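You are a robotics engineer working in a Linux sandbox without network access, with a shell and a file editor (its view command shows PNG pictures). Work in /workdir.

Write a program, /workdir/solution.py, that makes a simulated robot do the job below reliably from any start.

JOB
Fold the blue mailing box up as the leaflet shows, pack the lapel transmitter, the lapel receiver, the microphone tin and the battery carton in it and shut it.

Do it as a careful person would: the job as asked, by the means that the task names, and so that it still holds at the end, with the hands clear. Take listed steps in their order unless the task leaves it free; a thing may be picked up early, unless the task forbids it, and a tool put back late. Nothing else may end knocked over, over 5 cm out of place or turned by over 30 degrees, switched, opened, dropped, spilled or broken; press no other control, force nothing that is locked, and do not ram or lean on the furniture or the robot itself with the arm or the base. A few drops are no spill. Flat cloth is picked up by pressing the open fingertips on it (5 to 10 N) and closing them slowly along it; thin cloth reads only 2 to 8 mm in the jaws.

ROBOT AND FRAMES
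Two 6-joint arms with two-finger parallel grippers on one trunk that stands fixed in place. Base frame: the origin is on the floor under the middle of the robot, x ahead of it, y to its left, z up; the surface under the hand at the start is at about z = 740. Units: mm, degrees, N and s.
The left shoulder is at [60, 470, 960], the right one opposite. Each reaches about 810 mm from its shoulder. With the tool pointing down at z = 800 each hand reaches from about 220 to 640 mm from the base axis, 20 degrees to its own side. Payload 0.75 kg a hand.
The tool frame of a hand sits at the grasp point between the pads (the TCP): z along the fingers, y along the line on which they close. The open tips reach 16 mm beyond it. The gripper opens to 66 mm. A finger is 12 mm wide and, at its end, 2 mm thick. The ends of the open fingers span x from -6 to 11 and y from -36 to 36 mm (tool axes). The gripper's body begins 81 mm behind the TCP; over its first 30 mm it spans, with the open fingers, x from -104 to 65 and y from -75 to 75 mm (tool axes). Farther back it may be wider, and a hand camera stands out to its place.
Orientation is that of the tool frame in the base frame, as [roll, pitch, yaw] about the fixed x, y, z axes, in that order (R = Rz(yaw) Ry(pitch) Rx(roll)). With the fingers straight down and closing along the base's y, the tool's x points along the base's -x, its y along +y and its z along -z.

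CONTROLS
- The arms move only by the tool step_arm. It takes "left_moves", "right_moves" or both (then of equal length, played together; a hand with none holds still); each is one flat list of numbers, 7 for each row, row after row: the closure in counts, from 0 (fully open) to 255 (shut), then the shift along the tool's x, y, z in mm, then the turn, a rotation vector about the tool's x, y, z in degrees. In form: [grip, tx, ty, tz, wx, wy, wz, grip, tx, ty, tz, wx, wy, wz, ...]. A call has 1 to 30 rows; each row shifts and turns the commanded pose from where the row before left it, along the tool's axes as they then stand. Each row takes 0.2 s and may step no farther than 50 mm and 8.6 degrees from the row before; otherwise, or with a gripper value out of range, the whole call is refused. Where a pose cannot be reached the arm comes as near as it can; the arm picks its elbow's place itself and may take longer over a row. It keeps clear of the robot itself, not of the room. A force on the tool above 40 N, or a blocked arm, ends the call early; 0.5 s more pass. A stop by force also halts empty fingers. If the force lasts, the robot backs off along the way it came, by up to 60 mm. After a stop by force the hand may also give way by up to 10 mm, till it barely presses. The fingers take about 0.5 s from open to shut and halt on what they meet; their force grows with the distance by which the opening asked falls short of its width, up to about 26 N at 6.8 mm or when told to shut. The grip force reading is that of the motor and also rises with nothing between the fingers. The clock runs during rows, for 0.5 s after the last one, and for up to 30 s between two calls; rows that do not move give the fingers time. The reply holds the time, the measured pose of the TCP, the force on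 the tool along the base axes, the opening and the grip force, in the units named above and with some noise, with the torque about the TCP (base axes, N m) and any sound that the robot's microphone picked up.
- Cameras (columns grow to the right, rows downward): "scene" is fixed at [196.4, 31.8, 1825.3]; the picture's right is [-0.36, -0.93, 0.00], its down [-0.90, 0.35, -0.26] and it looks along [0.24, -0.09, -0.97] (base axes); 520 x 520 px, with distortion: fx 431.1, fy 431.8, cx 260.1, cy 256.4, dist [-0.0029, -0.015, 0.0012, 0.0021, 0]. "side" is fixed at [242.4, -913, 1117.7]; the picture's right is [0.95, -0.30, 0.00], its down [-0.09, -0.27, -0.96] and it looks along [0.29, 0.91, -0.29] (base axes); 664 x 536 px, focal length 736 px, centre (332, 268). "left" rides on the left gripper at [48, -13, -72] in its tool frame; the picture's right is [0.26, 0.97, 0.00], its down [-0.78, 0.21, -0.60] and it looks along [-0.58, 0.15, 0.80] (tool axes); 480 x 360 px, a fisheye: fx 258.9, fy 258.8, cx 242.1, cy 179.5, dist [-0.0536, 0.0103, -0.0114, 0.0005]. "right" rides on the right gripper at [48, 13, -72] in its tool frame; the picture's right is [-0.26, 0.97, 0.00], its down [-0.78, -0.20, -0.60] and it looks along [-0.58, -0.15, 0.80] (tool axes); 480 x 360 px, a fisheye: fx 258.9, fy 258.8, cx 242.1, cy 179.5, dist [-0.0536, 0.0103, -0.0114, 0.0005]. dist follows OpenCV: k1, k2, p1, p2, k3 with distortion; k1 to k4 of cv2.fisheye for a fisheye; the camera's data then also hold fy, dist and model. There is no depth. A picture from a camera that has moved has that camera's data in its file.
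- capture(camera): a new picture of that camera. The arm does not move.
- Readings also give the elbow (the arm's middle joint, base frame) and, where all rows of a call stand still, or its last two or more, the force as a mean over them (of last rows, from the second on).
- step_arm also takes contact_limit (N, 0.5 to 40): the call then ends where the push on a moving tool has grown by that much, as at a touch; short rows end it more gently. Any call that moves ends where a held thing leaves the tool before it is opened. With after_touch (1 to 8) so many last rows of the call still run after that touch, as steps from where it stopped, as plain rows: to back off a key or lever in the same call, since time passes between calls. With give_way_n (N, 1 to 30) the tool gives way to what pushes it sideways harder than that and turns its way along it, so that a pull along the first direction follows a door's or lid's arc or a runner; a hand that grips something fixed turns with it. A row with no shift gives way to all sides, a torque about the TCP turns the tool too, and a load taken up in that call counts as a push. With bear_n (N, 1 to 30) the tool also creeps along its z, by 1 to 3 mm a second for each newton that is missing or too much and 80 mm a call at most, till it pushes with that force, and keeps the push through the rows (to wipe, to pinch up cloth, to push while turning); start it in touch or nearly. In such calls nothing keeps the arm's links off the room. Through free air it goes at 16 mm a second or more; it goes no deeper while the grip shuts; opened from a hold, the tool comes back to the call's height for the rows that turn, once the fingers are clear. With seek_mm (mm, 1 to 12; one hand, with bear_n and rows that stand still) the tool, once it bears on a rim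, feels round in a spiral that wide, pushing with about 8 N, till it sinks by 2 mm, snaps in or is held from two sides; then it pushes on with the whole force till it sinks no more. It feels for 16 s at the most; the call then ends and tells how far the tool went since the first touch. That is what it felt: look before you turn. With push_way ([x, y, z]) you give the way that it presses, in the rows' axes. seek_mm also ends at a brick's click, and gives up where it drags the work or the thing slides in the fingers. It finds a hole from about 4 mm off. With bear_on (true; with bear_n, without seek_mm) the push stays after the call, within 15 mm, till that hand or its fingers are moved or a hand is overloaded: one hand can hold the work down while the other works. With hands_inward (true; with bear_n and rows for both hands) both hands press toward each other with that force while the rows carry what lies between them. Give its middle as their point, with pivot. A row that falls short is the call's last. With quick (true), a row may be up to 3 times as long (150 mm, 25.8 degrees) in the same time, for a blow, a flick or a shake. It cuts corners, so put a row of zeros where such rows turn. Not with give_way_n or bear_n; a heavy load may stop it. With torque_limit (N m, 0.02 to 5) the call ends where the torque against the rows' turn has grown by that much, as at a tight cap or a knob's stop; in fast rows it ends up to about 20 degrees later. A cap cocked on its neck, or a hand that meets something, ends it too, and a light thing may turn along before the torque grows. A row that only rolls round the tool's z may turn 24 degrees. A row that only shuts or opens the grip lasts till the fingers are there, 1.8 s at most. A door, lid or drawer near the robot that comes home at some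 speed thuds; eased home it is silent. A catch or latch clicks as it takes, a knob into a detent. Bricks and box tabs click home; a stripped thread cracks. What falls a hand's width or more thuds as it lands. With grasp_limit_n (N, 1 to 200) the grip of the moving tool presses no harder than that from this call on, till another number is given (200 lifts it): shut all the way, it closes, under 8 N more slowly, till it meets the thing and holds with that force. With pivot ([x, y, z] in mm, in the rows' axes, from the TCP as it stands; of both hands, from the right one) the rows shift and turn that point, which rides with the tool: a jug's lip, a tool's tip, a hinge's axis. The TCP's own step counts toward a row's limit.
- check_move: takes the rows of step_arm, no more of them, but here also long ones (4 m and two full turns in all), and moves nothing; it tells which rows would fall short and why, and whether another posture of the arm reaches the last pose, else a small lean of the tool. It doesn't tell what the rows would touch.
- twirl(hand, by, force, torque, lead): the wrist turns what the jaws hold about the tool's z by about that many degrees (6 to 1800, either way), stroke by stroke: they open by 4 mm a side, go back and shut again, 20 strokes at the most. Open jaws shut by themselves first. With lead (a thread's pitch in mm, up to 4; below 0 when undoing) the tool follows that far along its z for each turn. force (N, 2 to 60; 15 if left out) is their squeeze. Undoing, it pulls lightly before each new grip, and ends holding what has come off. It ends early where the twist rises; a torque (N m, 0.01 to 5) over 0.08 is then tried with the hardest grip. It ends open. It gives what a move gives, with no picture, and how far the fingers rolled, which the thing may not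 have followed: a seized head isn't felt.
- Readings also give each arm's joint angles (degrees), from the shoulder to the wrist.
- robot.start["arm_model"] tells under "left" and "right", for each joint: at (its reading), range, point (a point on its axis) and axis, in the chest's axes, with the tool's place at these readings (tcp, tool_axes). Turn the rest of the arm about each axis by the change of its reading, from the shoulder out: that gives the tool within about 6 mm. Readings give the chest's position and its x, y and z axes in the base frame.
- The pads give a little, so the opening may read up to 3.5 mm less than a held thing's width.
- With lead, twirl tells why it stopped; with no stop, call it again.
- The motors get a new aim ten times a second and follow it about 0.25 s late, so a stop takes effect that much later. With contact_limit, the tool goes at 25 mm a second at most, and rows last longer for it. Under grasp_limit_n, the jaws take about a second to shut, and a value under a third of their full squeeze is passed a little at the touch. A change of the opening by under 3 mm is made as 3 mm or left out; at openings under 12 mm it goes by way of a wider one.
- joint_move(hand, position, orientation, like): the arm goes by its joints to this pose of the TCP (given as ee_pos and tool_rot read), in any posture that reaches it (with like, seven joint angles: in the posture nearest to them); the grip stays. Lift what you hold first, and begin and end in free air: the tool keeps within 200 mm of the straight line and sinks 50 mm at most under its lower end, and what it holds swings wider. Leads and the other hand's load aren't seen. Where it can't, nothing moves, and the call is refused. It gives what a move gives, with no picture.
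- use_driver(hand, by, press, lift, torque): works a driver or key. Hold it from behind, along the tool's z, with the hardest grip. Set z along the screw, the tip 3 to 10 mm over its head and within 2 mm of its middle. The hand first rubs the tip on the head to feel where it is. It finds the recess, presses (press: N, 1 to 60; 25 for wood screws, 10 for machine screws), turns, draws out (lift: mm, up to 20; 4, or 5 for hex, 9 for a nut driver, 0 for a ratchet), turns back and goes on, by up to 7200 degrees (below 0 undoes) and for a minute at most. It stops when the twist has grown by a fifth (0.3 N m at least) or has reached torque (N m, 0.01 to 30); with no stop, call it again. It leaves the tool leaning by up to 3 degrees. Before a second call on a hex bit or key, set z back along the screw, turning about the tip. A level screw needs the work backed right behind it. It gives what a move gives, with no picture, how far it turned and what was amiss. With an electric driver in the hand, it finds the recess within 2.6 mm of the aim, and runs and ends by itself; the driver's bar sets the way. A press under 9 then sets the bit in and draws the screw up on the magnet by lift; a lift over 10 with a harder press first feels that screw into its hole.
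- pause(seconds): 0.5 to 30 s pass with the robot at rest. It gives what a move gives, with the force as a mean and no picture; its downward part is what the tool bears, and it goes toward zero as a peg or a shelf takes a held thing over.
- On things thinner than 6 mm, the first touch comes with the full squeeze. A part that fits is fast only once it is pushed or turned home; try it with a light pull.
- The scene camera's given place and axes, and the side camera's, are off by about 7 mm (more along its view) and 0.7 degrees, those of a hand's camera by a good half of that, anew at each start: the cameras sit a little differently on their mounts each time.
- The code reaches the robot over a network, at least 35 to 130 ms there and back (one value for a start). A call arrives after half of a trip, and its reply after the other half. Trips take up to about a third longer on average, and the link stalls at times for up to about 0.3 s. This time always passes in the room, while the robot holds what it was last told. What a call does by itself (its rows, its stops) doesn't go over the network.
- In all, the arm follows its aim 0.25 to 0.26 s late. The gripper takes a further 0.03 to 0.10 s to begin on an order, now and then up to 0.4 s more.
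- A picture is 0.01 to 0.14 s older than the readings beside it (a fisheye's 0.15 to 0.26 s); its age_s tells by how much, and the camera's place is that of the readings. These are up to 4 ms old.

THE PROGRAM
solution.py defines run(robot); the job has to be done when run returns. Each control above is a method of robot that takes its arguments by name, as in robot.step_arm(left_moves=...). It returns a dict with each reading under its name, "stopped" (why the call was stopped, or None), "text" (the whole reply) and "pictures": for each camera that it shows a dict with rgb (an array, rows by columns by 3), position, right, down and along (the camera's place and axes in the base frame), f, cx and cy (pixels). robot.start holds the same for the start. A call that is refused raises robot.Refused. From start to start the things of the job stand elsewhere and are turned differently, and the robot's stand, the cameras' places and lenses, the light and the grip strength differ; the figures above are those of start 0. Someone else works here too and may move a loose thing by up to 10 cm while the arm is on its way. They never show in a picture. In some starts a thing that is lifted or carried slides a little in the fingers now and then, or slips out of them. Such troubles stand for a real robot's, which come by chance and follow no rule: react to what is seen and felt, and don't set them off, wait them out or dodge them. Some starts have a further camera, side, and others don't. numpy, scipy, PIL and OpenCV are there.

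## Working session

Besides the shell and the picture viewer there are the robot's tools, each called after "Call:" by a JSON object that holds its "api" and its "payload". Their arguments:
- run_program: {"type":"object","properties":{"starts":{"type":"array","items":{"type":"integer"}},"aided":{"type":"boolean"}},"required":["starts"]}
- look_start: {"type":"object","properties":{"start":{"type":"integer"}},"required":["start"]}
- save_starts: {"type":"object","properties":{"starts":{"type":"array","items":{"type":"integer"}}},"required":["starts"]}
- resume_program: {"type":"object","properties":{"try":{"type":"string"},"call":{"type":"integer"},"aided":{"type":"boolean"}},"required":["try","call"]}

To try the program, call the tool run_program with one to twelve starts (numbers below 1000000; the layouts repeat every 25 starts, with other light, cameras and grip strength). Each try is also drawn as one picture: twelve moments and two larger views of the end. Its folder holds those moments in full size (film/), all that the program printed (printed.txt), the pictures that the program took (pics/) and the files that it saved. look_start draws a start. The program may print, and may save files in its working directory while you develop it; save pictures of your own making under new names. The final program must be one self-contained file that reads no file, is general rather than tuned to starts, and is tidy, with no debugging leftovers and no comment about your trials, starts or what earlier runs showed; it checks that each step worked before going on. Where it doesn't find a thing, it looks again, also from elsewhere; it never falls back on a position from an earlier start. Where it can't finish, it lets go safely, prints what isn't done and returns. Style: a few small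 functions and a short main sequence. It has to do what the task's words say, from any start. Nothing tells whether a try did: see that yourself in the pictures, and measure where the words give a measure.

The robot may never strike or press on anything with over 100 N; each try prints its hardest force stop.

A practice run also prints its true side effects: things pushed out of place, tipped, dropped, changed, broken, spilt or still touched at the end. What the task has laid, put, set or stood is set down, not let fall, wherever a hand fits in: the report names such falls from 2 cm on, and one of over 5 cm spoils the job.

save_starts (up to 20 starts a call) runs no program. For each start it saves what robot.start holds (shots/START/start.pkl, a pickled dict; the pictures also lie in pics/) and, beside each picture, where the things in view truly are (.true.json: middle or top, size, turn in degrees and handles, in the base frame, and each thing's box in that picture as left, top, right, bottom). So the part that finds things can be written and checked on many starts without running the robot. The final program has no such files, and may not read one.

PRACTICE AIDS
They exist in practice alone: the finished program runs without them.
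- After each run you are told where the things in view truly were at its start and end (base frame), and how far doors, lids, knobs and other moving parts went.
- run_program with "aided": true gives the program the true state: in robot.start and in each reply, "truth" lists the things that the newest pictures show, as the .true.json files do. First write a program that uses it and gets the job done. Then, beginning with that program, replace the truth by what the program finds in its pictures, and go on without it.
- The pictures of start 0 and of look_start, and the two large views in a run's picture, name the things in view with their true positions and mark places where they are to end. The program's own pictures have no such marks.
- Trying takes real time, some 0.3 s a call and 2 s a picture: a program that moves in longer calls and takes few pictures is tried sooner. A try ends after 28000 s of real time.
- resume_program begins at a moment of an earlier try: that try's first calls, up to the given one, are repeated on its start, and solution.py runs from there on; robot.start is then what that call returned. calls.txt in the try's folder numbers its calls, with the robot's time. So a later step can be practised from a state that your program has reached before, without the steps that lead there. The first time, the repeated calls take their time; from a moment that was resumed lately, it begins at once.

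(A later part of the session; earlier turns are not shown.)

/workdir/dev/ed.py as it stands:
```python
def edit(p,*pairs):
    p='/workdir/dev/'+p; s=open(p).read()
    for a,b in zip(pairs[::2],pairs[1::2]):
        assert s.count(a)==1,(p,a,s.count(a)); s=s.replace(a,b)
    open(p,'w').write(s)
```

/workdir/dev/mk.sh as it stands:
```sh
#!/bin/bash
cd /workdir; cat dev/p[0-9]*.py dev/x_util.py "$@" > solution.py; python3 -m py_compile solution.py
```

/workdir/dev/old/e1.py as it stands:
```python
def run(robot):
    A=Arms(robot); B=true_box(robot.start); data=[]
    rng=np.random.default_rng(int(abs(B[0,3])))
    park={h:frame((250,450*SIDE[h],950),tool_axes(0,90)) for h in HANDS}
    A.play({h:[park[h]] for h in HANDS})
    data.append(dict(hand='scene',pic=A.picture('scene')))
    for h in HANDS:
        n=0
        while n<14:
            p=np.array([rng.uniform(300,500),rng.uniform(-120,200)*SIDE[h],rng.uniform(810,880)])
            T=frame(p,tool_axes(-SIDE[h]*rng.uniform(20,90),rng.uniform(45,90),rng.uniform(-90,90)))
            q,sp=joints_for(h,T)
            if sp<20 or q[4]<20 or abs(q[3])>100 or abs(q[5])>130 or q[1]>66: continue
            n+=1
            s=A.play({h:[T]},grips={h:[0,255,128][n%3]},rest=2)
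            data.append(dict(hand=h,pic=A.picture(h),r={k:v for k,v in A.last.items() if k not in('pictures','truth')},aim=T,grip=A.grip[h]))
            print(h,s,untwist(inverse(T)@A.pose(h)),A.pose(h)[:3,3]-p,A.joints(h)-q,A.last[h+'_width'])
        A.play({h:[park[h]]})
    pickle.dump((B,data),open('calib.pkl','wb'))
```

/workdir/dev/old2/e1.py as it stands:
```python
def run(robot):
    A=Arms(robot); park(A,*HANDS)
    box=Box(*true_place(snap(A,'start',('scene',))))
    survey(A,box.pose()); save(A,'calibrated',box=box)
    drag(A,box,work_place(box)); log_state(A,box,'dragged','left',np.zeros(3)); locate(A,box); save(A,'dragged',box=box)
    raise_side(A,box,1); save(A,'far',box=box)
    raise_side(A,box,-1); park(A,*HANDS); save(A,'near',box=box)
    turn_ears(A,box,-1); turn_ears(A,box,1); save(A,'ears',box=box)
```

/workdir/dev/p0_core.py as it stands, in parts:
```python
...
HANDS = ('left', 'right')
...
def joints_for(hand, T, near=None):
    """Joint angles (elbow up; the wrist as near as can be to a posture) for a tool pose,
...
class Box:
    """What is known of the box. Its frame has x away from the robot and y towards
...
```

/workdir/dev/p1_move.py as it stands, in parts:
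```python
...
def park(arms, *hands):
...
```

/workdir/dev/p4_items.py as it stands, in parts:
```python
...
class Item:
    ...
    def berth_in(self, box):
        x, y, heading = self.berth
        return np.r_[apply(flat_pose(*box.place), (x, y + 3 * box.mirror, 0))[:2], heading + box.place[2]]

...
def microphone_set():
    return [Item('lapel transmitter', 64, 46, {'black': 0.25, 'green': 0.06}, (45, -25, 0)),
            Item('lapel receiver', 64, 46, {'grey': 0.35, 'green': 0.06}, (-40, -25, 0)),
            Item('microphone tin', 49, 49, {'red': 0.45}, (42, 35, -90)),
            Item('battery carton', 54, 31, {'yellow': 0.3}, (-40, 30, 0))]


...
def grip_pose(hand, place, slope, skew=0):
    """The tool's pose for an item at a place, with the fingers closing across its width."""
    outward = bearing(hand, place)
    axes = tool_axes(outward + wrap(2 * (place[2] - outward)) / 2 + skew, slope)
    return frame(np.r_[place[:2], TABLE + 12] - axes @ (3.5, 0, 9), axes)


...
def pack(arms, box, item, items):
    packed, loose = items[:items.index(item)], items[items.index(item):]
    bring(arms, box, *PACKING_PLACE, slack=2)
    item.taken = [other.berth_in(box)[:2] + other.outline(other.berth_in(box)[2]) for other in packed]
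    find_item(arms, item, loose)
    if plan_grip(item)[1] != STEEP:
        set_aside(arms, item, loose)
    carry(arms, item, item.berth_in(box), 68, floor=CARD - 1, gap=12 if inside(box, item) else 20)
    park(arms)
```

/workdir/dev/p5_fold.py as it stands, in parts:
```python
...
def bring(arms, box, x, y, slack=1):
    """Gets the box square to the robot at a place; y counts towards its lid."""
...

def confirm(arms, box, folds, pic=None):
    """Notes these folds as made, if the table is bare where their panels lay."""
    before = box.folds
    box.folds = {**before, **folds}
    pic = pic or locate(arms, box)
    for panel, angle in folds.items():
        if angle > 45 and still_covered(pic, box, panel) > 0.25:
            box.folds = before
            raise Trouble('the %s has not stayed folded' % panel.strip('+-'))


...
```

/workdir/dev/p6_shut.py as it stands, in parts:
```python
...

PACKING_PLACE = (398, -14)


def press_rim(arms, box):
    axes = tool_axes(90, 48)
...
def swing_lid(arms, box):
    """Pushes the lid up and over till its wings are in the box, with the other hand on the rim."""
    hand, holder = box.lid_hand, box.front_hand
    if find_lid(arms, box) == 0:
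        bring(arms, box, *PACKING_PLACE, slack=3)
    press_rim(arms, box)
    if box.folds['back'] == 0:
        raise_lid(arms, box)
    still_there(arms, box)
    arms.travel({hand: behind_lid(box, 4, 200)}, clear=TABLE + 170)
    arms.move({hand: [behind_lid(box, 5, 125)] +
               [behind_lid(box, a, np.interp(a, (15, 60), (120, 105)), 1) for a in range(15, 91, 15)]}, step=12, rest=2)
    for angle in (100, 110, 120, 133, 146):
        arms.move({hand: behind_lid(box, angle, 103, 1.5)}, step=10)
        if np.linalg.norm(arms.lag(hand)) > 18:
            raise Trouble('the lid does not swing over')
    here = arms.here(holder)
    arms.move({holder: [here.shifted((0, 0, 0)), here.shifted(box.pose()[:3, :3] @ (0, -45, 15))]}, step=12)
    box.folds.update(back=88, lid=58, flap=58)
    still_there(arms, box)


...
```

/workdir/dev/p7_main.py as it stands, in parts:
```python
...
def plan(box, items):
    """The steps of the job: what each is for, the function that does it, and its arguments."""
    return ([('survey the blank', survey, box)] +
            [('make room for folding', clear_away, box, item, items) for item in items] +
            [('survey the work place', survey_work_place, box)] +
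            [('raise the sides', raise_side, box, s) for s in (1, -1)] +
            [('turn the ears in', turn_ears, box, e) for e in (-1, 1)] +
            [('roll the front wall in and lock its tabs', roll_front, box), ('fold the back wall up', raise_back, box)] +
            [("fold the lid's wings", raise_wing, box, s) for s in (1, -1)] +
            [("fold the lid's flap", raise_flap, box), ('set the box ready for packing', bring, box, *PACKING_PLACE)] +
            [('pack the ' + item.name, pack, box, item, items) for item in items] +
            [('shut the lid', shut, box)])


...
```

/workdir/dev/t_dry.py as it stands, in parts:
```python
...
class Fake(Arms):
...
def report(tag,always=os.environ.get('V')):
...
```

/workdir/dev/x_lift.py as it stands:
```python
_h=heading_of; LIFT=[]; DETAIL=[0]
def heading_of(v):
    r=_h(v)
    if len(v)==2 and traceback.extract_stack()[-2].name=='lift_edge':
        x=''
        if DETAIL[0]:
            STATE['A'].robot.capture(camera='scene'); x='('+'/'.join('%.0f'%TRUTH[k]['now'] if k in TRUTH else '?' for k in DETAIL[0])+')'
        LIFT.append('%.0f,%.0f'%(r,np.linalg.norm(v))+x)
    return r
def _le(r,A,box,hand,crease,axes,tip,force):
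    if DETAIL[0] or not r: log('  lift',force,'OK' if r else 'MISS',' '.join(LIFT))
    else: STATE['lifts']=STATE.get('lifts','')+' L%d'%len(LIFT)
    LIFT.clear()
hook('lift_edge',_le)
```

```bash
cd /workdir; cat dev/p2_see.py dev/p3_calib.py; cat dev/x_util.py dev/e1.py dev/lg.sh dev/lg2.sh
```

```text
# ---------------------------------------------------------------- pictures

def true_camera(pic, errors):
    if pic['name'] in HANDS:
        return correction(pic['name'], pic['joints'], errors) @ pic['given'] @ twist(errors[9:15])
    return pic['given'] @ twist(errors)


def clear_of_arms(arms, pic):
    """The mask of a picture's pixels that the robot doesn't hide."""
    rows, columns = np.indices(pic['rgb'].shape[:2])
    free = (np.hypot(columns - pic['cx'], rows - pic['cy']) < pic['f'] * 1.02).astype(np.uint8)
    for h, arm in arms.arm.items():
        hand = apply(arms.pose(h), hand_points(arms.width(h)))
        for points, radius in [(hand[:-len(BODY)], 4)] if h == pic['name'] else [(hand, 14), (arm_balls(h, arm.posture), 44)]:
            points = points[apply(inverse(pic['camera']), points)[:, 2] > radius]
            sizes = pic['f'] * radius / np.linalg.norm(points - pic['camera'][:3, 3], axis=1)
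            for (u, v), size in zip(project(pic, pic['camera'], points), sizes):
                cv2.circle(free, (int(u), int(v)), int(size) + 1, 0, -1)
    return free > 0


TABLE_POINTS = block((270, 600), (-520, 520), (TABLE, TABLE))


def colour_masks(arms, pic):
    """Sorts the pixels by their tint against that of the table's wood, whatever the light."""
    free = clear_of_arms(arms, pic)
    v = np.log(cv2.GaussianBlur(pic['rgb'].astype(np.float32), (0, 0), 0.6) + 8)
    table = sample(v * free[..., None], project(pic, pic['camera'], TABLE_POINTS[None]))[0]
    table = table[(table[:, 0] - table[:, 2] > 0.15) & (table[:, 0] > 4.2)]
    if len(table) > 40:
        arms.wood[pic['name']] = np.median(table, axis=0)
    v -= arms.wood.get(pic['name'], (5.1, 4.9, 4.65))
    red, blue, light = v[..., 0] - v[..., 1], v[..., 2] - v[..., 1], v[..., :2].mean(axis=2)
    wood = (np.abs(red) < 0.14) & (-0.24 < blue) & (blue < 0.16) & (light > -0.85)
    card = (red < -0.36) & (blue > 0.42)
    masks = {'wood': wood, 'card': card, 'thing': ~wood & ~card, 'red': red > 0.2, 'yellow': (blue < -0.3) & (light > -0.3),
             'green': (red < -0.31) & (blue < 0.27) & (light > -0.7), 'black': ~card & (light < -0.65),
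             'grey': ~card & (red < -0.12) & (blue > 0.18) & (light > -0.55), 'seen': free}
    return {name: (mask & free).astype(np.float32) for name, mask in masks.items()}


def look(arms, name='scene'):
    """A new picture, with its camera's true pose and its colours sorted."""
    pic = dict(arms.robot.capture(camera=name)['pictures'][name], name=name)
    pic['given'] = camera_pose(pic)
    if name in HANDS:
        pic['joints'] = arms.arm[name].angles(arms.last)
    pic['camera'] = true_camera(pic, arms.camera_errors[name])
    pic['colours'] = colour_masks(arms, pic)
    return pic


def sample(image, pixels):
    px = np.asarray(pixels, np.float32)
    return cv2.remap(image, px[..., 0], px[..., 1], cv2.INTER_LINEAR, borderMode=cv2.BORDER_CONSTANT)


class TopView:
    """A picture's colours, laid out on a patch of a level plane."""

    def __init__(self, pic, centre, span, mm, z=TABLE):
        self.eye, self.mm, self.z = pic['camera'][:3, 3], mm, z
        self.corner = np.asarray(centre[:2], float) - np.asarray(span) / 2
        grid = np.stack(np.meshgrid(*(np.arange(0, s, mm) for s in span), [z], indexing='ij'), -1)[:, :, 0]
        pixels = project(pic, pic['camera'], grid + np.r_[self.corner, 0])
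        self.colour = {name: sample(mask, pixels) for name, mask in pic['colours'].items()}

    def draw(self, outlines, margin=0, around=None):
        """The mask of some outlines, grown by a margin: on this view, or as a kernel around a point."""
        corner, shape = self.corner, self.colour['seen'].shape
        if around is not None:
            half = np.ceil((np.abs(np.concatenate(outlines) - around).max(axis=0) + margin) / self.mm).astype(int) + 1
            corner, shape = around - half * self.mm, 2 * half + 1
        mask = np.zeros(shape, np.uint8)
        for outline in outlines:
            points = np.round((outline - corner)[:, ::-1] / self.mm * 8).astype(np.int32)
            cv2.fillPoly(mask, [points], 1, shift=3)
            if margin:
                cv2.polylines(mask, [points], True, 1, int(2 * margin / self.mm), shift=3)
        return mask.astype(np.float32)

    def card(self):
        """The card's mask, without the blue floor beyond the table."""
        wood = cv2.morphologyEx((self.colour['wood'] > 0.7).astype(np.uint8), cv2.MORPH_OPEN, np.ones((3, 3)))
        table = np.zeros(wood.shape, np.float32)
        if wood.any():
            cv2.fillConvexPoly(table, cv2.convexHull(cv2.findNonZero(wood)), 1)
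        return self.colour['card'] * table

    def peak(self, scores):
        """The highest score and its place."""
        return scores.max(), self.corner + self.mm * np.array(np.unravel_index(scores.argmax(), scores.shape))


def summed(image, kernel):
    return cv2.filter2D(image, -1, kernel, borderType=cv2.BORDER_CONSTANT)


# ---------------------------------------------------------------- seeing the box

def outline_samples(spacing=7.0):
    """Points along the panels' borders: panel, place on the blank, and direction of the border."""
    names, points, along = [], [], []
    for name, (_, _, _, outline) in PANELS.items():
        corners = np.array(outline, float)
        for a, b in zip(corners, np.roll(corners, -1, axis=0)):
            n = max(1, int(np.linalg.norm(b - a) / spacing))
            for k in range(n):
                names.append(name)
                points.append(a + (b - a) * (k + 0.5) / n)
                along.append(unit(b - a))
    return np.array([list(PANELS).index(n) for n in names]), np.array(points), np.array(along)


EDGE_PANEL, EDGE_POINT, EDGE_ALONG = outline_samples()


def edge_points(folds):
    """The borders' points in the box's frame, their directions, and the step from there to the card's face."""
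    T = np.array(list(panel_frames(folds).values()))[EDGE_PANEL]
    half = T[:, :3, 2] * CARD / 2
    return (np.einsum('nij,nj->ni', T[:, :3, :2], EDGE_POINT) + T[:, :3, 3] + half,
            np.einsum('nij,nj->ni', T[:, :3, :2], EDGE_ALONG), half)


def silhouette(pic, camera, folds):
    """The box's mask in a picture, with the camera given in the box's frame."""
    h, w = pic['rgb'].shape[:2]
    mask = np.zeros((h * 2, w * 2), np.uint8)
    for name, T in panel_frames(folds).items():
        corners = np.array(PANELS[name][3], float)
        border = np.concatenate([np.linspace(a, b, 10, endpoint=False) for a, b in zip(corners, np.roll(corners, -1, 0))])
        for z in (0, CARD):
            px = project(pic, camera, apply(T, np.c_[border, np.full(len(border), z)]))
            cv2.fillPoly(mask, [np.round(np.clip(px * 2 + 0.5, -5000, 5000) * 8).astype(np.int32)], 1, shift=3)
    return cv2.resize(mask.astype(np.float32), (w, h), interpolation=cv2.INTER_AREA)


def match_edges(pic, camera, folds, reach):
    """For the points of the box's silhouette: where card turns to wood within reach of them.
    Gives their numbers, the face they lie on, the picture's normals and the pixels found."""
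    middle, along, half = edge_points(folds)
    px = project(pic, camera, middle)
    tangent = project(pic, camera, middle + along) - px
    normal = np.c_[tangent[:, 1], -tangent[:, 0]] / (np.linalg.norm(tangent, axis=1, keepdims=True) + 1e-9)
    face = np.sum((project(pic, camera, middle + half) - px) * normal, axis=1)
    mask = silhouette(pic, camera, folds)
    probe = (np.abs(face)[:, None] + np.array([2.0, 4.0, 7.0]))[..., None] * normal[:, None]
    ahead, behind = sample(mask, px[:, None] + probe), sample(mask, px[:, None] - probe)
    out = np.where(ahead.max(1) < 0.3, 1, 0) - np.where(behind.max(1) < 0.3, 1, 0)
    normal = normal * out[:, None]
    start = px + np.abs(face)[:, None] * normal
    steps = np.arange(-reach - 4, reach + 4.01, 0.5)
    across = start[:, None] + steps[None, :, None] * normal[:, None]
    card, wood = (sample(pic['colours'][name], across) > 0.5 for name in ('card', 'wood'))
    red = sample(pic['rgb'][..., 0].astype(np.float32), across)
    edge = card[:, :-14] & card[:, 2:-12] & wood[:, 12:-2] & wood[:, 14:]
    rise = np.where(edge, red[:, 9:-5] - red[:, 5:-9], 0) * np.exp(-0.5 * (steps[7:-7] / (0.8 * reach + 1))**2)
    best = rise.argmax(axis=1)
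    good = np.flatnonzero((out != 0) & (rise.max(axis=1) > 8) & (apply(inverse(camera), middle)[:, 2] > 25))
    window = red[good[:, None], best[good, None] + np.arange(15)]
    low, high = window[:, :3].mean(1, keepdims=True), window[:, -3:].mean(1, keepdims=True)
    share = np.clip((window - low) / np.maximum(high - low, 1), 0, 1)
    offset = steps[best[good] + 14] + 0.25 - 0.5 * share.sum(axis=1)
    return good, np.sign(face * out)[good], normal[good], start[good] + offset[:, None] * normal[good]


def edge_errors(pic, camera, folds, match):
    good, face, normal, found = match
    middle, _, half = edge_points(folds) if folds else FLAT_EDGES
    return np.sum((project(pic, camera, middle[good] + face[:, None] * half[good]) - found) * normal, axis=1)


FLAT_EDGES = edge_points({})


def fit_edges(views, x, reaches):
    """Fits unknowns x, each in units of its likely size, to the box's edges. A view is a picture, the
    numbers of its unknowns, and a function of them that gives the camera in the box's frame and the folds.
    Gives the unknowns, and for each view the errors that are left, in pixels."""
    for reach in reaches:
        matches = [match_edges(pic, *model(x[own]), reach) for pic, own, model in views]
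        for _ in range(2):
            stiffness, pull, left = 0.5 * np.eye(len(x)), 0.5 * x, []
            for (pic, own, model), match in zip(views, matches):
                errors = edge_errors(pic, *model(x[own]), match)
                slopes = np.array([edge_errors(pic, *model(x[own] + step), match) - errors
                                   for step in 0.01 * np.eye(len(own))]) / 0.01
                weighted = slopes / (1 + (errors / max(0.7, reach / 4))**2)
                stiffness[np.ix_(own, own)] += weighted @ slopes.T
                pull[own] += weighted @ errors
                left.append(errors)
            x = x - np.linalg.solve(stiffness, pull)
    return x, left


def search_box(pic, box, yaws, states=({},)):
    """Notes the place and the folds, among these yaws and states, with which the box covers most card and least wood."""
    view = TopView(pic, (450, 0), (800, 1300), 3.0)
    evidence, found = view.card() - view.colour['wood'], []
    for yaw, state in product(yaws, states):
        folds = {**box.folds, **state}
        kernel = view.draw(box.outlines(view.eye, folds, np.r_[box.place[:2], yaw]), around=box.place[:2])
        score, place = view.peak(summed(evidence, kernel))
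        found.append((score, np.r_[place, yaw], folds))
    _, box.place, box.folds = max(found, key=lambda f: f[0])


def fit_box(pic, box):
    """Refines the box's place by its edges. Gives the angles that its folds seem to have."""
    start, names = box.place.copy(), list(box.folds)

    def model(v):
        return (inverse(box.pose(start + v[:3] * (10, 10, 3))) @ pic['camera'],
                {name: box.folds[name] + 6 * change for name, change in zip(names, v[3:])})
    x, (errors,) = fit_edges([(pic, np.arange(3 + len(names)), model)], np.zeros(3 + len(names)), (6, 4, 2))
    if np.sum(np.abs(errors) < 1) < 25:
        raise Trouble('the box cannot be made out')
    box.place = start + x[:3] * (10, 10, 3)
    return model(x)[1]


def locate(arms, box, states=({},)):
    """Finds the box anew with the scene camera. Gives that picture."""
    pic = look(arms)
    search_box(pic, box, box.place[2] + np.arange(-30, 31, 3), states)
    fit_box(pic, box)
    return pic


def find_blank(arms):
    park(arms)
    pic, box = look(arms), Box((400, 0, 0), 1)
    search_box(pic, box, np.arange(-180, 180, 3))
    if abs(box.place[2]) > 90:
        box = Box((*box.place[:2], wrap(box.place[2] + 180)), -1)
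    fit_box(pic, box)
    return box


def still_covered(pic, box, panel):
    """Of the table that a panel should have left bare, the share that card still covers."""
    view = TopView(pic, box.place, (600, 900), 2.0)
    flat = box.outlines(view.eye, {})[list(PANELS).index(panel)]
    bare = view.draw([flat]) * (1 - view.draw(box.outlines(view.eye, box.folds), 6))
    card, wood = np.sum(bare * view.card()), np.sum(bare * view.colour['wood'])
    return card / max(card + wood, 30)


# ---------------------------------------------------------------- calibration

ARM_ERROR_SIZES = np.r_[0.4, 0.5, 0.6, 1.0, 2.5, 3.5, 6, 6, 4, 3, 3, 4, 0.4, 0.4, 0.4]
SCENE_ERROR_SIZES = np.r_[4, 4, 8, 0.3, 0.3, 0.5]
PLACE_ERROR_SIZES = np.r_[30, 30, 3]
SURVEY_POSES = ((40, 200, 0, 55, 0), (60, 120, -25, 50, -60), (40, 130, 0, 80, -90),
                (0, 100, 0, 50, 0), (40, 130, 0, 75, 90), (20, 150, 25, 50, 60))


def survey_pictures(arms, hand, box):
    """Pictures of the flat blank from a hand in several postures."""
    centre = np.minimum(apply(box.pose(), (0, 60, 0)), (440, np.inf, np.inf))
    s, heading, pics = SIDE[hand], bearing(hand, centre), []
    for back, height, turn, slope, roll in SURVEY_POSES:
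        T = frame(centre + rot(UP, heading + s * turn) @ (-back, 0, height), tool_axes(heading + s * turn, slope, s * roll))
        while joints_for(hand, T)[1] < 25:
            T[:3, 3] -= rot(UP, heading) @ (10, 0, 0)
        while joints_for(hand, T)[0][4] < 14:
            T = turn_about(T[:3, 3], rot(UP, heading)[:, 1], 4) @ T
        arms.travel({hand: Mark(T, width=OPEN)}, clear=TABLE + 80, rest=2)
        pics.append(look(arms, hand))
    park(arms, hand)
    return pics


def calibrate(arms, box, surveys):
    """Fits both arms' joint offsets, the three cameras' mounts and the blank's places to the surveys."""
    sizes = np.r_[ARM_ERROR_SIZES, ARM_ERROR_SIZES, SCENE_ERROR_SIZES, np.tile(PLACE_ERROR_SIZES, len(surveys))]
    numbers = {'left': np.arange(15), 'right': np.arange(15, 30), 'scene': np.arange(30, 36)}

    def view(pic, k, place):
        own = np.r_[numbers[pic['name']], 36 + 3 * k + np.arange(3)]
        return pic, own, lambda v: (
            inverse(box.pose(place + (v * sizes[own])[-3:])) @ true_camera(pic, (v * sizes[own])[:-3]), {})
    known = np.concatenate([arms.camera_errors[name] for name in numbers] + [np.zeros(3 * len(surveys))])
    x, left = fit_edges([view(pic, k, place) for k, (place, pics) in enumerate(surveys) for pic in pics],
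                        known / sizes, (50, 40, 25, 12, 6, 3) if len(surveys) == 1 else (8, 3))
    x *= sizes
    names = [pic['name'] for _, pics in surveys for pic in pics]
    for name in numbers:
        errors = np.concatenate([e for e, n in zip(left, names) if n == name])
        if np.sum(np.abs(errors) < 1) < (60 if name == 'scene' else 250):
            raise Trouble('the %s camera does not agree with the blank' % name)
    for h, arm in arms.arm.items():
        arm.errors = x[numbers[h][:9]]
        arm.meant = arms.pose(h)
        arm.posture = arm.strained = arm.joints(arm.meant)
    arms.camera_errors = {name: x[own] for name, own in numbers.items()}
    arms.surveys = [(place + change, pics) for (place, pics), change in zip(surveys, x[36:].reshape(-1, 3))]
    box.place = arms.surveys[-1][0].copy()


def survey(arms, box):
    """Learns where the hands and cameras truly are, with the flat blank as the gauge."""
    pics, place = [locate(arms, box)], box.place.copy()
    for hand in HANDS:
        pics += survey_pictures(arms, hand, box)
    locate(arms, box)
    if np.abs(box.place - place).max() > 2:
        raise Trouble('the blank was moved during the survey')
    calibrate(arms, box, arms.surveys + [(place, pics)])


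# ================================================================ DEV ONLY
import pickle, os, time, functools, json, traceback
FLOG=open("forces.txt","a")
np.set_printoptions(precision=1,suppress=True,linewidth=200)
SHORT={'left':'L','right':'R','front':'F','back':'B','wall':'w','lid wing':'wing','inner':'in','lid flap':'flap',' ':''}
LOG=open('log.txt','a'); TRUTH={}; BASE=[0]; STATE={}; VERBOSE=[1]
def truth(r): return {t['name'].replace('blue mailing box','box').replace('box ',''):t for t in r.get('truth',[])}
def short(k):
    for a,b in SHORT.items(): k=k.replace(a,b)
    return k
def angles(t=None):
    t=TRUTH if t is None else t; b=t.get('box',{})
    return '%s %s%s '%(b.get('centre',[0])[:2],b.get('yaw'),' tilt %s'%b['tilt'] if b.get('tilt') else '')+' '.join('%s=%d'%(short(k),round(v['now'])) for k,v in sorted(t.items()) if 'now' in v and abs(v['now'])>1.5)
def log(*a): print(*[round(float(v),2) if isinstance(v,(float,np.floating)) else v for v in a],file=LOG,flush=True)
def ncall(A): return BASE[0]+A.robot._n-1
class Spy:
    def __init__(s,r): s.__dict__['r']=r
    def __getattr__(s,k): return getattr(s.r,k)
    def capture(s,**kw):
        r=s.r.capture(**kw); t=truth(r)
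        if kw['camera']=='scene': TRUTH.clear()
        TRUTH.update(t); return r
    def step_arm(s,**kw):
        r=s.r.step_arm(**kw)
        fn=[f.name for f in traceback.extract_stack()[:-1] if f.name not in('send','play','move','_wmove','travel','g','logged','attempt','run','<module>','resume')][-3:]
        print(json.dumps([BASE[0]+s.r._n-1,fn,[h+'_moves' in kw for h in HANDS]]+[[np.round(r[h+'_contact_force'],1).tolist(),np.round(STATE['A'].arm[h].push,1).tolist() if 'A' in STATE else 0,r[h+'_joint angles'],r[h+'_width'],np.round((STATE['A'].arm[h].pose(r)-STATE['A'].arm[h].meant)[:3,3],1).tolist() if 'A' in STATE else 0] for h in HANDS]),file=FLOG,flush=True)
        odd={k:v for k,v in r.items() if k not in STD and not k.startswith(('left_','right_')) and 'joints allow' not in k}
        if odd or r['stopped']: log('!! call',BASE[0]+s.r._n-1,str(odd)[:110],str(r['stopped'])[:80])
        return r
STD=('stops so far','stopped','text','clock','chest position','chest axes','truth','pictures')
def true_place():
    t=TRUTH; b=t['box']; ys=[]
    for k,v in t.items():
        if k in('front wall','back wall') and 'axis' in v:
            a=np.degrees(np.arctan2(v['axis'][1],v['axis'][0])); ys.append(b['yaw']+(a-b['yaw']+90)%180-90)
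    return np.r_[b['centre'][:2],wrap(2*np.mean(ys+[b['yaw']]))/2]
def hook(name,after=None,before=None):
    f=globals()[name]
    @functools.wraps(f)
    def g(*a,**k):
        if before: before(*a,**k)
        r=f(*a,**k)
        if after: after(r,*a,**k)
        return r
    globals()[name]=g
def snap(A,tag):
    A.robot.capture(camera='scene'); log('#',ncall(A),tag,angles())
def _fit(r,pic,box):
    if VERBOSE[0]: log('  fit',pic['name'],box.place,'err',box.place-true_place() if 'box' in TRUTH else '',' '.join('%s=%d'%(k,v) for k,v in r.items() if 'ear' not in k) if VERBOSE[0]>1 else '','|',angles() if VERBOSE[0]>1 else '')
hook('fit_box',_fit)
hook('calibrate',lambda r,A,box,s:log('  calib',A.arm['left'].errors,A.arm['right'].errors,'place err',box.place-true_place() if 'box' in TRUTH else ''))
hook('still_covered',lambda r,pic,box,p:log('  covered',p,r) if r>0.05 else 0)
def _spot(r,pic,it,*a):
    t=TRUTH.get(it.name)
    if VERBOSE[0] or not r or STATE['score']<0.75 or (t and np.abs(it.place[:2]-t['centre'][:2]).max()>9): log('  spot',pic['name'],it.name.split()[1],'%.2f'%STATE['score'],it.place if r else 'NOT FOUND','err' if t and r else '',np.r_[it.place[:2]-t['centre'][:2],0 if it.round else wrap(2*(it.place[2]-t['yaw']-90))/2] if t and r else '')
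hook('spot_item',_spot); hook('match_item',lambda r,*a:STATE.update(score=r[0]))
hook('check_held',before=lambda A,h,it:log('  held',A.width(h),A.last[h+'_grip_force']) if VERBOSE[0] else 0)
hook('drag',before=lambda A,box,goal:log('  drag',box.place,'->',goal) if VERBOSE[0] else STATE.update(drags=STATE.get('drags',0)+1))
def save(A,name,*rest):
    d={k:v for k,v in A.__dict__.items() if k not in('robot','last','surveys')}
    d['arm']={h:a.__dict__ for h,a in A.arm.items()}
    pickle.dump((d,STATE['box'].__dict__,[i.place for i in STATE['items']],ncall(A)),open('%s.pkl'%name,'wb'))
def restore(robot,path):
    A=Arms.__new__(Arms); d,b,pl,BASE[0]=pickle.load(open('/workdir/runs/'+path+'.pkl','rb')); A.__dict__.update(d); A.robot,A.last,A.surveys=Spy(robot),robot.start,[]
    for h in HANDS: a=Arm.__new__(Arm); a.__dict__.update(d['arm'][h]); a.__dict__.setdefault('adrift',False); A.arm[h]=a
    if 'left_ee_pos' not in A.last: A.last=robot.pause(seconds=0.5)
    box=Box.__new__(Box); box.__dict__.update(b); items=microphone_set()
    for i,p in zip(items,pl): i.place=p
    STATE.update(box=box,items=items,A=A); A.__dict__.setdefault("holder",None); A.__dict__.setdefault("camera_errors",dict({h:A.arm[h].errors.copy() for h in HANDS},scene=d.get("scene_errors"))); return A,box,items
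hook('plan',before=lambda box,items:STATE.update(box=box,items=items))
_attempt=attempt
def attempt(arms,step,*a):
    STATE['A']=arms
    if not isinstance(arms.robot,Spy): arms.robot=Spy(arms.robot)
    def logged(arms,*a):
        n=ncall(arms); t0=time.time()
        if 'box' in STATE: save(arms,'c%d'%n)
        log('>',n,step.__name__,*[getattr(x,'name',x) for x in a if not isinstance(x,(Box,list))])
        try: r=step(arms,*a)
        except Exception as e: log('TROUBLE',ncall(arms),repr(e)[:150],angles()); raise
        log('< ok %ds d%d%s'%(time.time()-t0,STATE.pop('drags',0),STATE.pop('lifts','')),angles()); return r
    return _attempt(arms,logged,*a)
def resume(robot,path,first,last=99):
    A,box,items=restore(robot,path)
    try:
        for st in plan(box,items)[first:last]: attempt(A,*st[1:])
    except Trouble as e: log('GAVE UP',e)
    return A,box,items
WATCH={}
_move=Arms.move
def _wmove(s,paths,*a,**k):
    _move(s,paths,*a,**k)
    fn=[f.name for f in traceback.extract_stack()[:-1]][-1]
    if fn in WATCH:
        for c in WATCH[fn]: s.robot.capture(camera=c)
        log('#',ncall(s),fn,'w',[s.width(h) for h in paths],angles())
Arms.move=_wmove
def lidstate(A,box,tag):
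    A.robot.capture(camera='scene'); t=TRUTH; g=lambda k:round(t[k]['now']) if k in t else -999
    B=inverse(box.pose()); out=[]
    for h in (box.lid_hand,box.front_hand):
        out+=['|',apply(B,apply(A.pose(h),(3.5,0,15))).round(),'e',(B[:3,:3]@(A.pose(h)-A.arm[h].meant)[:3,3]).round()]
    log(ncall(A),tag,'B/L/F',g('back wall'),g('lid'),g('lid flap'),'w',g('left lid wing'),g('right lid wing'),t['box']['centre'][:2],t['box'].get('tilt',''),*out)
def lidwatch(box,names,cams=()):
    def m(s,paths,*a,**k):
        _move(s,paths,*a,**k); fn=traceback.extract_stack()[-2].name
        if fn in names:
            for c in cams: s.robot.capture(camera=c)
            lidstate(s,box,fn[:5])
    Arms.move=m
VERBOSE[0]=0
def _placed(r,A,item,goal,*a,**k):
    t=TRUTH.get(item.name); b=TRUTH.get('box'); box=STATE['box']
    if t and 'floor' in k: log('  placed off',np.round((np.array(t['centre'][:2])-b['centre'][:2])-(goal[:2]-box.place[:2])))
hook('carry',_placed)
def _tm(s,paths,*a,**k):
    _move(s,paths,*a,**k); fn=traceback.extract_stack()[-2].name
    if fn=='tuck_flap' and len(paths)==2 and 'truth' in s.robot.start: lidstate(s,STATE['box'],'tuck')
Arms.move=_tm
#!/bin/bash
# lg.sh RUN [from-pattern]
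R=/workdir/runs/$1; cat $R/log.txt | grep -v "held thing left\|^  calib" | sed -e 's/ [LR][BF]ear=\(8[2-9]\|9[0-2]\|-3[5-9]\|-4[0-4]\)//g; s/ [LR]side=\(8[8-9]\|9[0-5]\)//g; s/ [LR]wing=\(8[7-9]\|9[0-2]\)//g; s/ \(Fw\|inw\|wtop\)=\(88\|89\|90\|91\)//g; s/ flap=5[5-9]//; s/ lid=[2-5]\b//; s/\.0\b//g; s/  */ /g; s/\[ /[/g; s/ |\s*$//; s/the force on the tool passed its limit at/F/; s/(the readings.*//; s/{.heard.: .click, click.} None/click/' | cut -c1-170 | sed -n "/${2:-^}/,\$p" | awk '/^>/{if(p)print p; p=$0; next} /^< ok/{print p" "$0; p=""; next} {if(p)print p; p=""; print} END{if(p)print p}' | sed -e 's/^> //; s/< ok [0-9]*s/ok/; s/clear_away/clr/; s/lapel \|microphone \|battery //; s/ d0//; s/\(ok[^[]*\)\[[-0-9, ]*\] -\?[0-9]*/\1/; s/placed off/off/; s/ *$//' | tr '\n' ';' | sed 's/; */; /g'; echo; cat $R/printed.txt | tail -5
#!/bin/bash
# only the unusual
for r in "$@"; do echo "== $r"; /workdir/dev/lg.sh $r | sed -e 's/[0-9]* \(find_blank\|survey\|clr [a-z]*\|survey_work_place\|turn_ears -\?1\|lock_front\|raise_back\|bring 398 -14\) ok\( d[0-9]\)\?; //g; s/[0-9]* pack [a-z]*; off \(\[[^]]*\]\); ok[^;]*;/\1/g; s/ tuck B.L.F \([0-9 ]*\) w[^;]*;/ t \1;/g; s/ d[0-9]//g; s/raise_//g; s/!! call //g; s/Trouble(.//g; s/\. / /g; s/\.]/]/g; s/spot [a-z]* [a-z]* -\?0.[0-2][0-9] NOT FOUND; /nf /g' | cut -c1-1500; done
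```

```bash
cd /workdir; cat dev/t_dry.py | head -70; cat > /tmp/sp.py <<'EOF'
import glob
src=''.join(open(f).read() for f in sorted(glob.glob('/workdir/dev/p[0-9]*.py'))); exec(src)
np.set_printoptions(precision=0,suppress=True)
for m in (1,-1):
  for x,y in ((398,-14),(398,-4),(398,8),(398,14),(390,-14),(390,0)):
    out=[]
    for it,h in zip(microphone_set(),('right','right','left','left')):
        r=[]
        for dx,dy,dyaw in ((0,0,0),(7,14,0),(7,-14,0),(14,28,0),(14,-28,0)):
            box=Box((x+dx,y*m+dy,dyaw),m)
            r.append(joints_for(h,grip_pose(h,it.berth_in(box),80))[1])
        out.append(np.array(r))
    print(m,x,y,*out)
# other hand
for m in (1,-1):
    box=Box((398,-14*m,0),m)
    print(m,[[round(joints_for(h,grip_pose(h,it.berth_in(box),80))[1]) for h in HANDS] for it in microphone_set()])
EOF
python3 /tmp/sp.py
```

```text
# dry run: reach and clearances of all paths for the saved layouts
import sys,glob,os,pickle,json
os.chdir('/tmp'); exec(''.join(open(f).read() for f in sorted(glob.glob('/workdir/dev/p[0-9]*.py'))))
from scipy.spatial import cKDTree
REC=[];STEPS=[]
def things(s):
    t={}
    for f in glob.glob('/workdir/shots/%d/pics/*.true.json'%s): t.update({x['name']:x for x in json.load(open(f))['things']})
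    return t
class Fake(Arms):
    def __init__(s,n):
        st=pickle.load(open('/workdir/shots/%d/start.pkl'%n,'rb')); s.last=st; s.arm={h:Arm(h,st) for h in HANDS}; s.clicks=0
        for h in HANDS:
            def spy(T,push,a=s.arm[h],f=s.arm[h].order_for):
                o=f(T,push); REC.append((a.hand,T,a.posture,a.width,o)); return o
            s.arm[h].order_for=spy
    def send(s,orders,**o):
        s.last=dict(s.last,stopped=None)
        for h in orders: s.arm[h].told=orders[h][-1][0]
        per={h:[r for r in REC if r[0]==h] for h in HANDS}; REC.clear()
        for i in range(max(len(p) for p in per.values())):
            STEPS.append({h:(per[h][min(i,len(per[h])-1)][1:] if per[h] else (s.arm[h].meant,s.arm[h].posture,s.arm[h].width,s.arm[h].told)) for h in HANDS})
    def find_aim(s,h): s.arm[h].lost=False
    def wait(s,t): pass
    def width(s,h): return s.arm[h].width or 31
    def pose(s,h): return s.arm[h].meant
def locate(a,box,states=({},)): box.folds={**states[0],**box.folds}; return True
def look(*a): return True
def still_covered(*a): return 0
def calibrate(*a): pass
def spot_item(pic,it,goal=None,*a):
    if goal is not None: it.place=np.array(goal,float)
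    return True
def report(tag,always=os.environ.get('V')):
    if not STEPS: return
    hh=1e9; bad=False; out=''
    for S in STEPS[::2]:
        if np.linalg.norm(S['left'][0][:3,3]-S['right'][0][:3,3])>420: continue
        P={h:apply(S[h][0],hand_points(S[h][2]))[::2] for h in HANDS}; Bl={h:arm_balls(h,S[h][1]) for h in HANDS}
        L,R=cKDTree(P['left']),cKDTree(P['right']); hh=min(hh,L.query(P['right'])[0].min(),L.query(Bl['right'])[0].min()-35,R.query(Bl['left'])[0].min()-35)
    for h in HANDS:
        Q=np.array([S[h][1] for S in STEPS]); sp=min(joints_for(h,S[h][3])[1] for S in STEPS)
        p=np.concatenate([apply(S[h][0],BODY) for S in STEPS]); mid=np.abs(p[:,1])<300
        plate=np.hypot(np.maximum(p[:,0]-178,0),np.maximum(p[:,2]-833,0)).min(); leaf=((610-p[mid,0])*0.8+(p[mid,2]-740)*0.6).min() if mid.any() else 999
        jump=np.abs(np.diff(Q,axis=0)).max() if len(Q)>1 else 0
        b=sp<12 or Q[:,1].max()>66 or np.abs(Q[:,3]).max()>160 or Q[:,4].max()>112 or np.abs(Q[:,4]).min()<8 or np.abs(Q[:,5]).max()>165 or jump>25 or plate<12 or leaf<-25 or p[:,2].min()<760 or Q[:,2].max()>168
        if b or always: out+='\n   %-5s spare %3d q2max %3d q3max %3d q4 %4d..%4d q5 %4d..%4d q6 %4d..%4d jump %3d | body z %3d plate %3d leaflet %3d'%(h,sp,Q[:,1].max(),Q[:,2].max(),Q[:,3].min(),Q[:,3].max(),Q[:,4].min(),Q[:,4].max(),Q[:,5].min(),Q[:,5].max(),jump,p[:,2].min()-740,plate,leaf)
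    if out or hh<12 or os.environ.get('V'): print(tag,'hands %d'%min(hh,999),out)
    STEPS.clear()
first,last=map(int,sys.argv[1].split(':'))
for s in map(int,sys.argv[2:]):
    t=things(s); b=t['blue mailing box']; A=Fake(s); A.surveys=[]; park(A); report('%d park'%s)
    m=1 if abs(b['yaw'])<90 else -1; box=Box((*b['centre'][:2],wrap(2*b['yaw'])/2),m); items=microphone_set()
    for it in items:
        x=t[it.name] if it.name in t else dict(centre=[400,450*(1 if it.width<40 or it.round else -1)],yaw=90); it.place=np.r_[x['centre'][:2],x['yaw']+90]
        if it.round: it.place[2]=bearing('left',it.place)
    for st in plan(box,items)[first:last]:
        try: st[1](A,*st[2:])
        except Trouble as e: print(s,'TROUBLE',e)
        report('%d %s %s'%(s,st[1].__name__,[getattr(x,'name',x) for x in st[2:] if not isinstance(x,(Box,list))]))
1 398 -14 [48. 33. 55. 18. 61.] [ 97.  82. 105.  66. 113.] [45. 50. 30. 55. 14.] [83. 91. 67. 99. 52.]
1 398 -4 [40. 25. 47. 10. 53.] [ 89.  73.  97.  58. 105.] [52. 57. 37. 62. 22.] [ 91. 100.  76. 107.  60.]
1 398 8 [31. 16. 38.  0. 44.] [78. 63. 87. 47. 95.] [61. 66. 46. 70. 31.] [102. 110.  86. 117.  70.]
1 398 14 [26. 11. 33. -5. 39.] [73. 58. 82. 42. 90.] [65. 70. 50. 74. 35.] [107. 115.  91. 122.  76.]
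1 390 -14 [53. 38. 60. 23. 66.] [101.  86. 110.  70. 118.] [50. 55. 35. 61. 20.] [ 87.  95.  71. 103.  55.]
1 390 0 [42. 27. 49. 11. 55.] [ 89.  74.  98.  58. 106.] [60. 66. 45. 70. 30.] [ 99. 107.  83. 115.  68.]
-1 398 -14 [31. 16. 38.  0. 44.] [78. 63. 87. 47. 95.] [61. 66. 46. 70. 31.] [102. 110.  86. 117.  70.]
-1 398 -4 [39. 24. 45.  8. 52.] [ 87.  71.  95.  56. 103.] [53. 58. 38. 63. 23.] [ 93. 101.  77. 109.  62.]
-1 398 8 [48. 33. 55. 18. 61.] [ 97.  82. 105.  66. 113.] [45. 50. 30. 55. 14.] [83. 91. 67. 99. 52.]
-1 398 14 [53. 38. 59. 22. 65.] [102.  87. 110.  71. 118.] [40. 46. 25. 51. 10.] [78. 86. 62. 94. 46.]
-1 390 -14 [36. 20. 43.  5. 49.] [82. 67. 91. 51. 99.] [66. 71. 51. 76. 36.] [106. 114.  90. 122.  75.]
-1 390 0 [47. 32. 54. 16. 60.] [ 95.  79. 103.  63. 111.] [56. 61. 41. 66. 26.] [ 94. 102.  78. 110.  62.]
1 [[-9, 48], [35, 97], [45, 8], [83, 50]]
-1 [[9, 31], [54, 78], [61, -9], [102, 30]]
```

```bash
cd /workdir; python3 - <<'EOF'
import sys; sys.path.insert(0,'/workdir/dev')
from ed import edit
edit('p6_shut.py','PACKING_PLACE = (398, -14)\n\n\n','','bring(arms, box, *PACKING_PLACE, slack=3)','bring_between_hands(arms, box, slack=3)')
edit('p4_items.py','bring(arms, box, *PACKING_PLACE, slack=2)','bring_between_hands(arms, box, slack=2)')
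edit('p7_main.py',"('set the box ready for packing', bring, box, *PACKING_PLACE)","('set the box ready for packing', bring_between_hands, box)")
edit('p5_fold.py','''def confirm(arms''','''def bring_between_hands(arms, box, slack=1):
    """Gets the box to where both hands can reach into it."""
    bring(arms, box, 397, -11 * box.mirror, slack)


def confirm(arms''')
EOF
head -12 dev/p6_shut.py; sed -i 's/s.arm\[h\].lost=False/s.arm[h].adrift=False/' dev/t_dry.py
cat > /tmp/dry_shut.py <<'EOF'
import re
src=open('/workdir/dev/t_dry.py').read().split("first,last=map")[0]; exec(src)
def still_there(a,b): pass
for m,y in ((1,-11),(-1,-14),(-1,11),(-1,25),(-1,39),(1,-39)):
    A=Fake(0); A.surveys=[]; park(A); STEPS.clear()
    box=Box((397,y*m,0),m); box.folds={'front':90,'rim':90,'inner':90,'back':0,'lid':0}
    A.lag=lambda h:np.zeros(3)
    find_lid=lambda a,b:0; bring_between_hands=lambda *a,**k:0
    for f in (swing_lid,tuck_flap,press_lid):
        f(A,box); report('%d %d %s'%(m,y,f.__name__),1)
EOF
python3 /tmp/dry_shut.py
```

```text
# ---------------------------------------------------------------- shutting

def press_rim(arms, box):
    axes = tool_axes(90, 48)
    tip, hand = fingertip(axes), box.front_hand
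    arms.holder = hand
    arms.travel({hand: box.mark((0, -77, 80), axes, tip, width=40)})
    arms.move({hand: [box.mark((0, -77, 59), axes, tip), box.mark((0, -77, 56), axes, tip, -4 * UP)]}, step=6, rest=1)
    arms.move({hand: box.mark((0, -77, 56), axes, tip, (0, 2, -18))}, rest=2)

1 -11 swing_lid hands 48 
   left  spare  95 q2max  37 q3max 138 q4  -11..  84 q5   23..  87 q6 -150..   3 jump  11 | body z  23 plate  55 leaflet 196
   right spare 185 q2max  32 q3max 138 q4    0..  68 q5   35..  70 q6 -113..   3 jump   6 | body z  77 plate 152 leaflet 185
1 -11 tuck_flap hands 44 
   left  spare 122 q2max  37 q3max  92 q4   20..  26 q5   21..  29 q6  -39.. -32 jump   1 | body z  88 plate 133 leaflet 216
   right spare 158 q2max  32 q3max 138 q4    0..  67 q5   36..  70 q6 -113..   7 jump   7 | body z  91 plate 155 leaflet 165
1 -11 press_lid hands 999 
   left  spare  87 q2max  44 q3max  89 q4   12..  22 q5   24..  34 q6  -35.. -21 jump   1 | body z  86 plate 133 leaflet 215
   right spare 337 q2max -28 q3max 138 q4    0..   0 q5   70..  70 q6    3..   3 jump   0 | body z 272 plate 179 leaflet 999
-1 -14 swing_lid hands 48 
   left  spare 186 q2max  32 q3max 138 q4    0..  68 q5   35..  70 q6 -113..   3 jump   6 | body z  77 plate 152 leaflet 185
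   right spare  93 q2max  37 q3max 138 q4  -11..  85 q5   23..  87 q6 -150..   3 jump  11 | body z  23 plate  55 leaflet 190
-1 -14 tuck_flap hands 42 
   left  spare 160 q2max  32 q3max 138 q4    0..  67 q5   36..  70 q6 -113..   6 jump   7 | body z  91 plate 155 leaflet 165
   right spare 120 q2max  38 q3max  91 q4   19..  25 q5   21..  29 q6  -38.. -31 jump   1 | body z  88 plate 133 leaflet 216
-1 -14 press_lid hands 999 
   left  spare 337 q2max -28 q3max 138 q4    0..   0 q5   70..  70 q6    3..   3 jump   0 | body z 272 plate 179 leaflet 999
   right spare  85 q2max  44 q3max  88 q4   12..  22 q5   24..  35 q6  -34.. -21 jump   1 | body z  86 plate 133 leaflet 215
-1 11 swing_lid hands 48 
   left  spare 171 q2max  34 q3max 138 q4    0..  66 q5   34..  70 q6 -109..   3 jump   6 | body z  77 plate 152 leaflet 185
   right spare 114 q2max  33 q3max 138 q4  -11..  82 q5   24..  84 q6 -151..   3 jump  11 | body z  23 plate  55 leaflet 220
-1 11 tuck_flap hands 42 
   left  spare 143 q2max  35 q3max 138 q4    0..  66 q5   36..  70 q6 -109..  11 jump   7 | body z  91 plate 155 leaflet 165
   right spare 139 q2max  35 q3max  96 q4   23..  31 q5   19..  27 q6  -45.. -37 jump   1 | body z  88 plate 133 leaflet 216
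-1 11 press_lid hands 999 
   left  spare 337 q2max -28 q3max 138 q4    0..   0 q5   70..  70 q6    3..   3 jump   0 | body z 272 plate 179 leaflet 999
   right spare 105 q2max  41 q3max  94 q4   15..  27 q5   22..  32 q6  -40.. -25 jump   1 | body z  86 plate 133 leaflet 215
-1 25 swing_lid hands 48 
   left  spare 163 q2max  35 q3max 138 q4    0..  65 q5   34..  70 q6 -107..   3 jump   6 | body z  77 plate 152 leaflet 185
   right spare 126 q2max  32 q3max 138 q4  -12..  80 q5   24..  82 q6 -151..   3 jump  11 | body z  23 plate  55 leaflet 230
-1 25 tuck_flap hands 45 
   left  spare 134 q2max  36 q3max 138 q4    0..  65 q5   36..  70 q6 -107..  14 jump   7 | body z  91 plate 155 leaflet 165
   right spare 149 q2max  33 q3max  99 q4   25..  34 q5   19..  26 q6  -49.. -40 jump   2 | body z  88 plate 133 leaflet 216
-1 25 press_lid hands 999 
   left  spare 337 q2max -28 q3max 138 q4    0..   0 q5   70..  70 q6    3..   3 jump   0 | body z 272 plate 179 leaflet 999
   right spare 116 q2max  39 q3max  97 q4   16..  30 q5   22..  31 q6  -44.. -27 jump   1 | body z  86 plate 133 leaflet 215
-1 39 swing_lid hands 48 
   left  spare 154 q2max  36 q3max 138 q4    0..  65 q5   34..  70 q6 -105..   3 jump   6 | body z  77 plate 152 leaflet 185
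   right spare 138 q2max  32 q3max 139 q4  -12..  78 q5   25..  80 q6 -151..   3 jump  10 | body z  23 plate  55 leaflet 233
-1 39 tuck_flap hands 45 
   left  spare 124 q2max  38 q3max 138 q4    0..  65 q5   36..  70 q6 -105..  17 jump   7 | body z  91 plate 155 leaflet 165
   right spare 159 q2max  32 q3max 102 q4   28..  38 q5   18..  26 q6  -54.. -43 jump   2 | body z  88 plate 133 leaflet 216
-1 39 press_lid hands 999 
   left  spare 337 q2max -28 q3max 138 q4    0..   0 q5   70..  70 q6    3..   3 jump   0 | body z 272 plate 179 leaflet 999
   right spare 126 q2max  37 q3max 100 q4   18..  33 q5   21..  30 q6  -48.. -30 jump   2 | body z  86 plate 133 leaflet 215
1 -39 swing_lid hands 48 
   left  spare  71 q2max  41 q3max 138 q4  -10..  88 q5   23..  91 q6 -150..   3 jump  11 | body z  23 plate  55 leaflet 170
   right spare 200 q2max  30 q3max 138 q4    0..  69 q5   37..  70 q6 -116..   3 jump   7 | body z  77 plate 152 leaflet 185
1 -39 tuck_flap hands 42 
   left  spare 100 q2max  41 q3max  85 q4   16..  21 q5   23..  31 q6  -33.. -27 jump   1 | body z  88 plate 133 leaflet 216
   right spare 175 q2max  30 q3max 138 q4    0..  67 q5   36..  70 q6 -116..   3 jump   6 | body z  91 plate 155 leaflet 165
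1 -39 press_lid hands 295 
   left  spare  65 q2max  48 q3max  82 q4   10..  18 q5   26..  38 q6  -28.. -17 jump   1 | body z  86 plate 133 leaflet 215
   right spare 337 q2max -28 q3max 138 q4    0..   0 q5   70..  70 q6    3..   3 jump   0 | body z 272 plate 179 leaflet 999
```

```bash
cd /workdir; dev/mk.sh dev/x_lift.py dev/e1.py; python3 -c "import ast;ast.parse(open('solution.py').read())"
```

```text
(no output)
```

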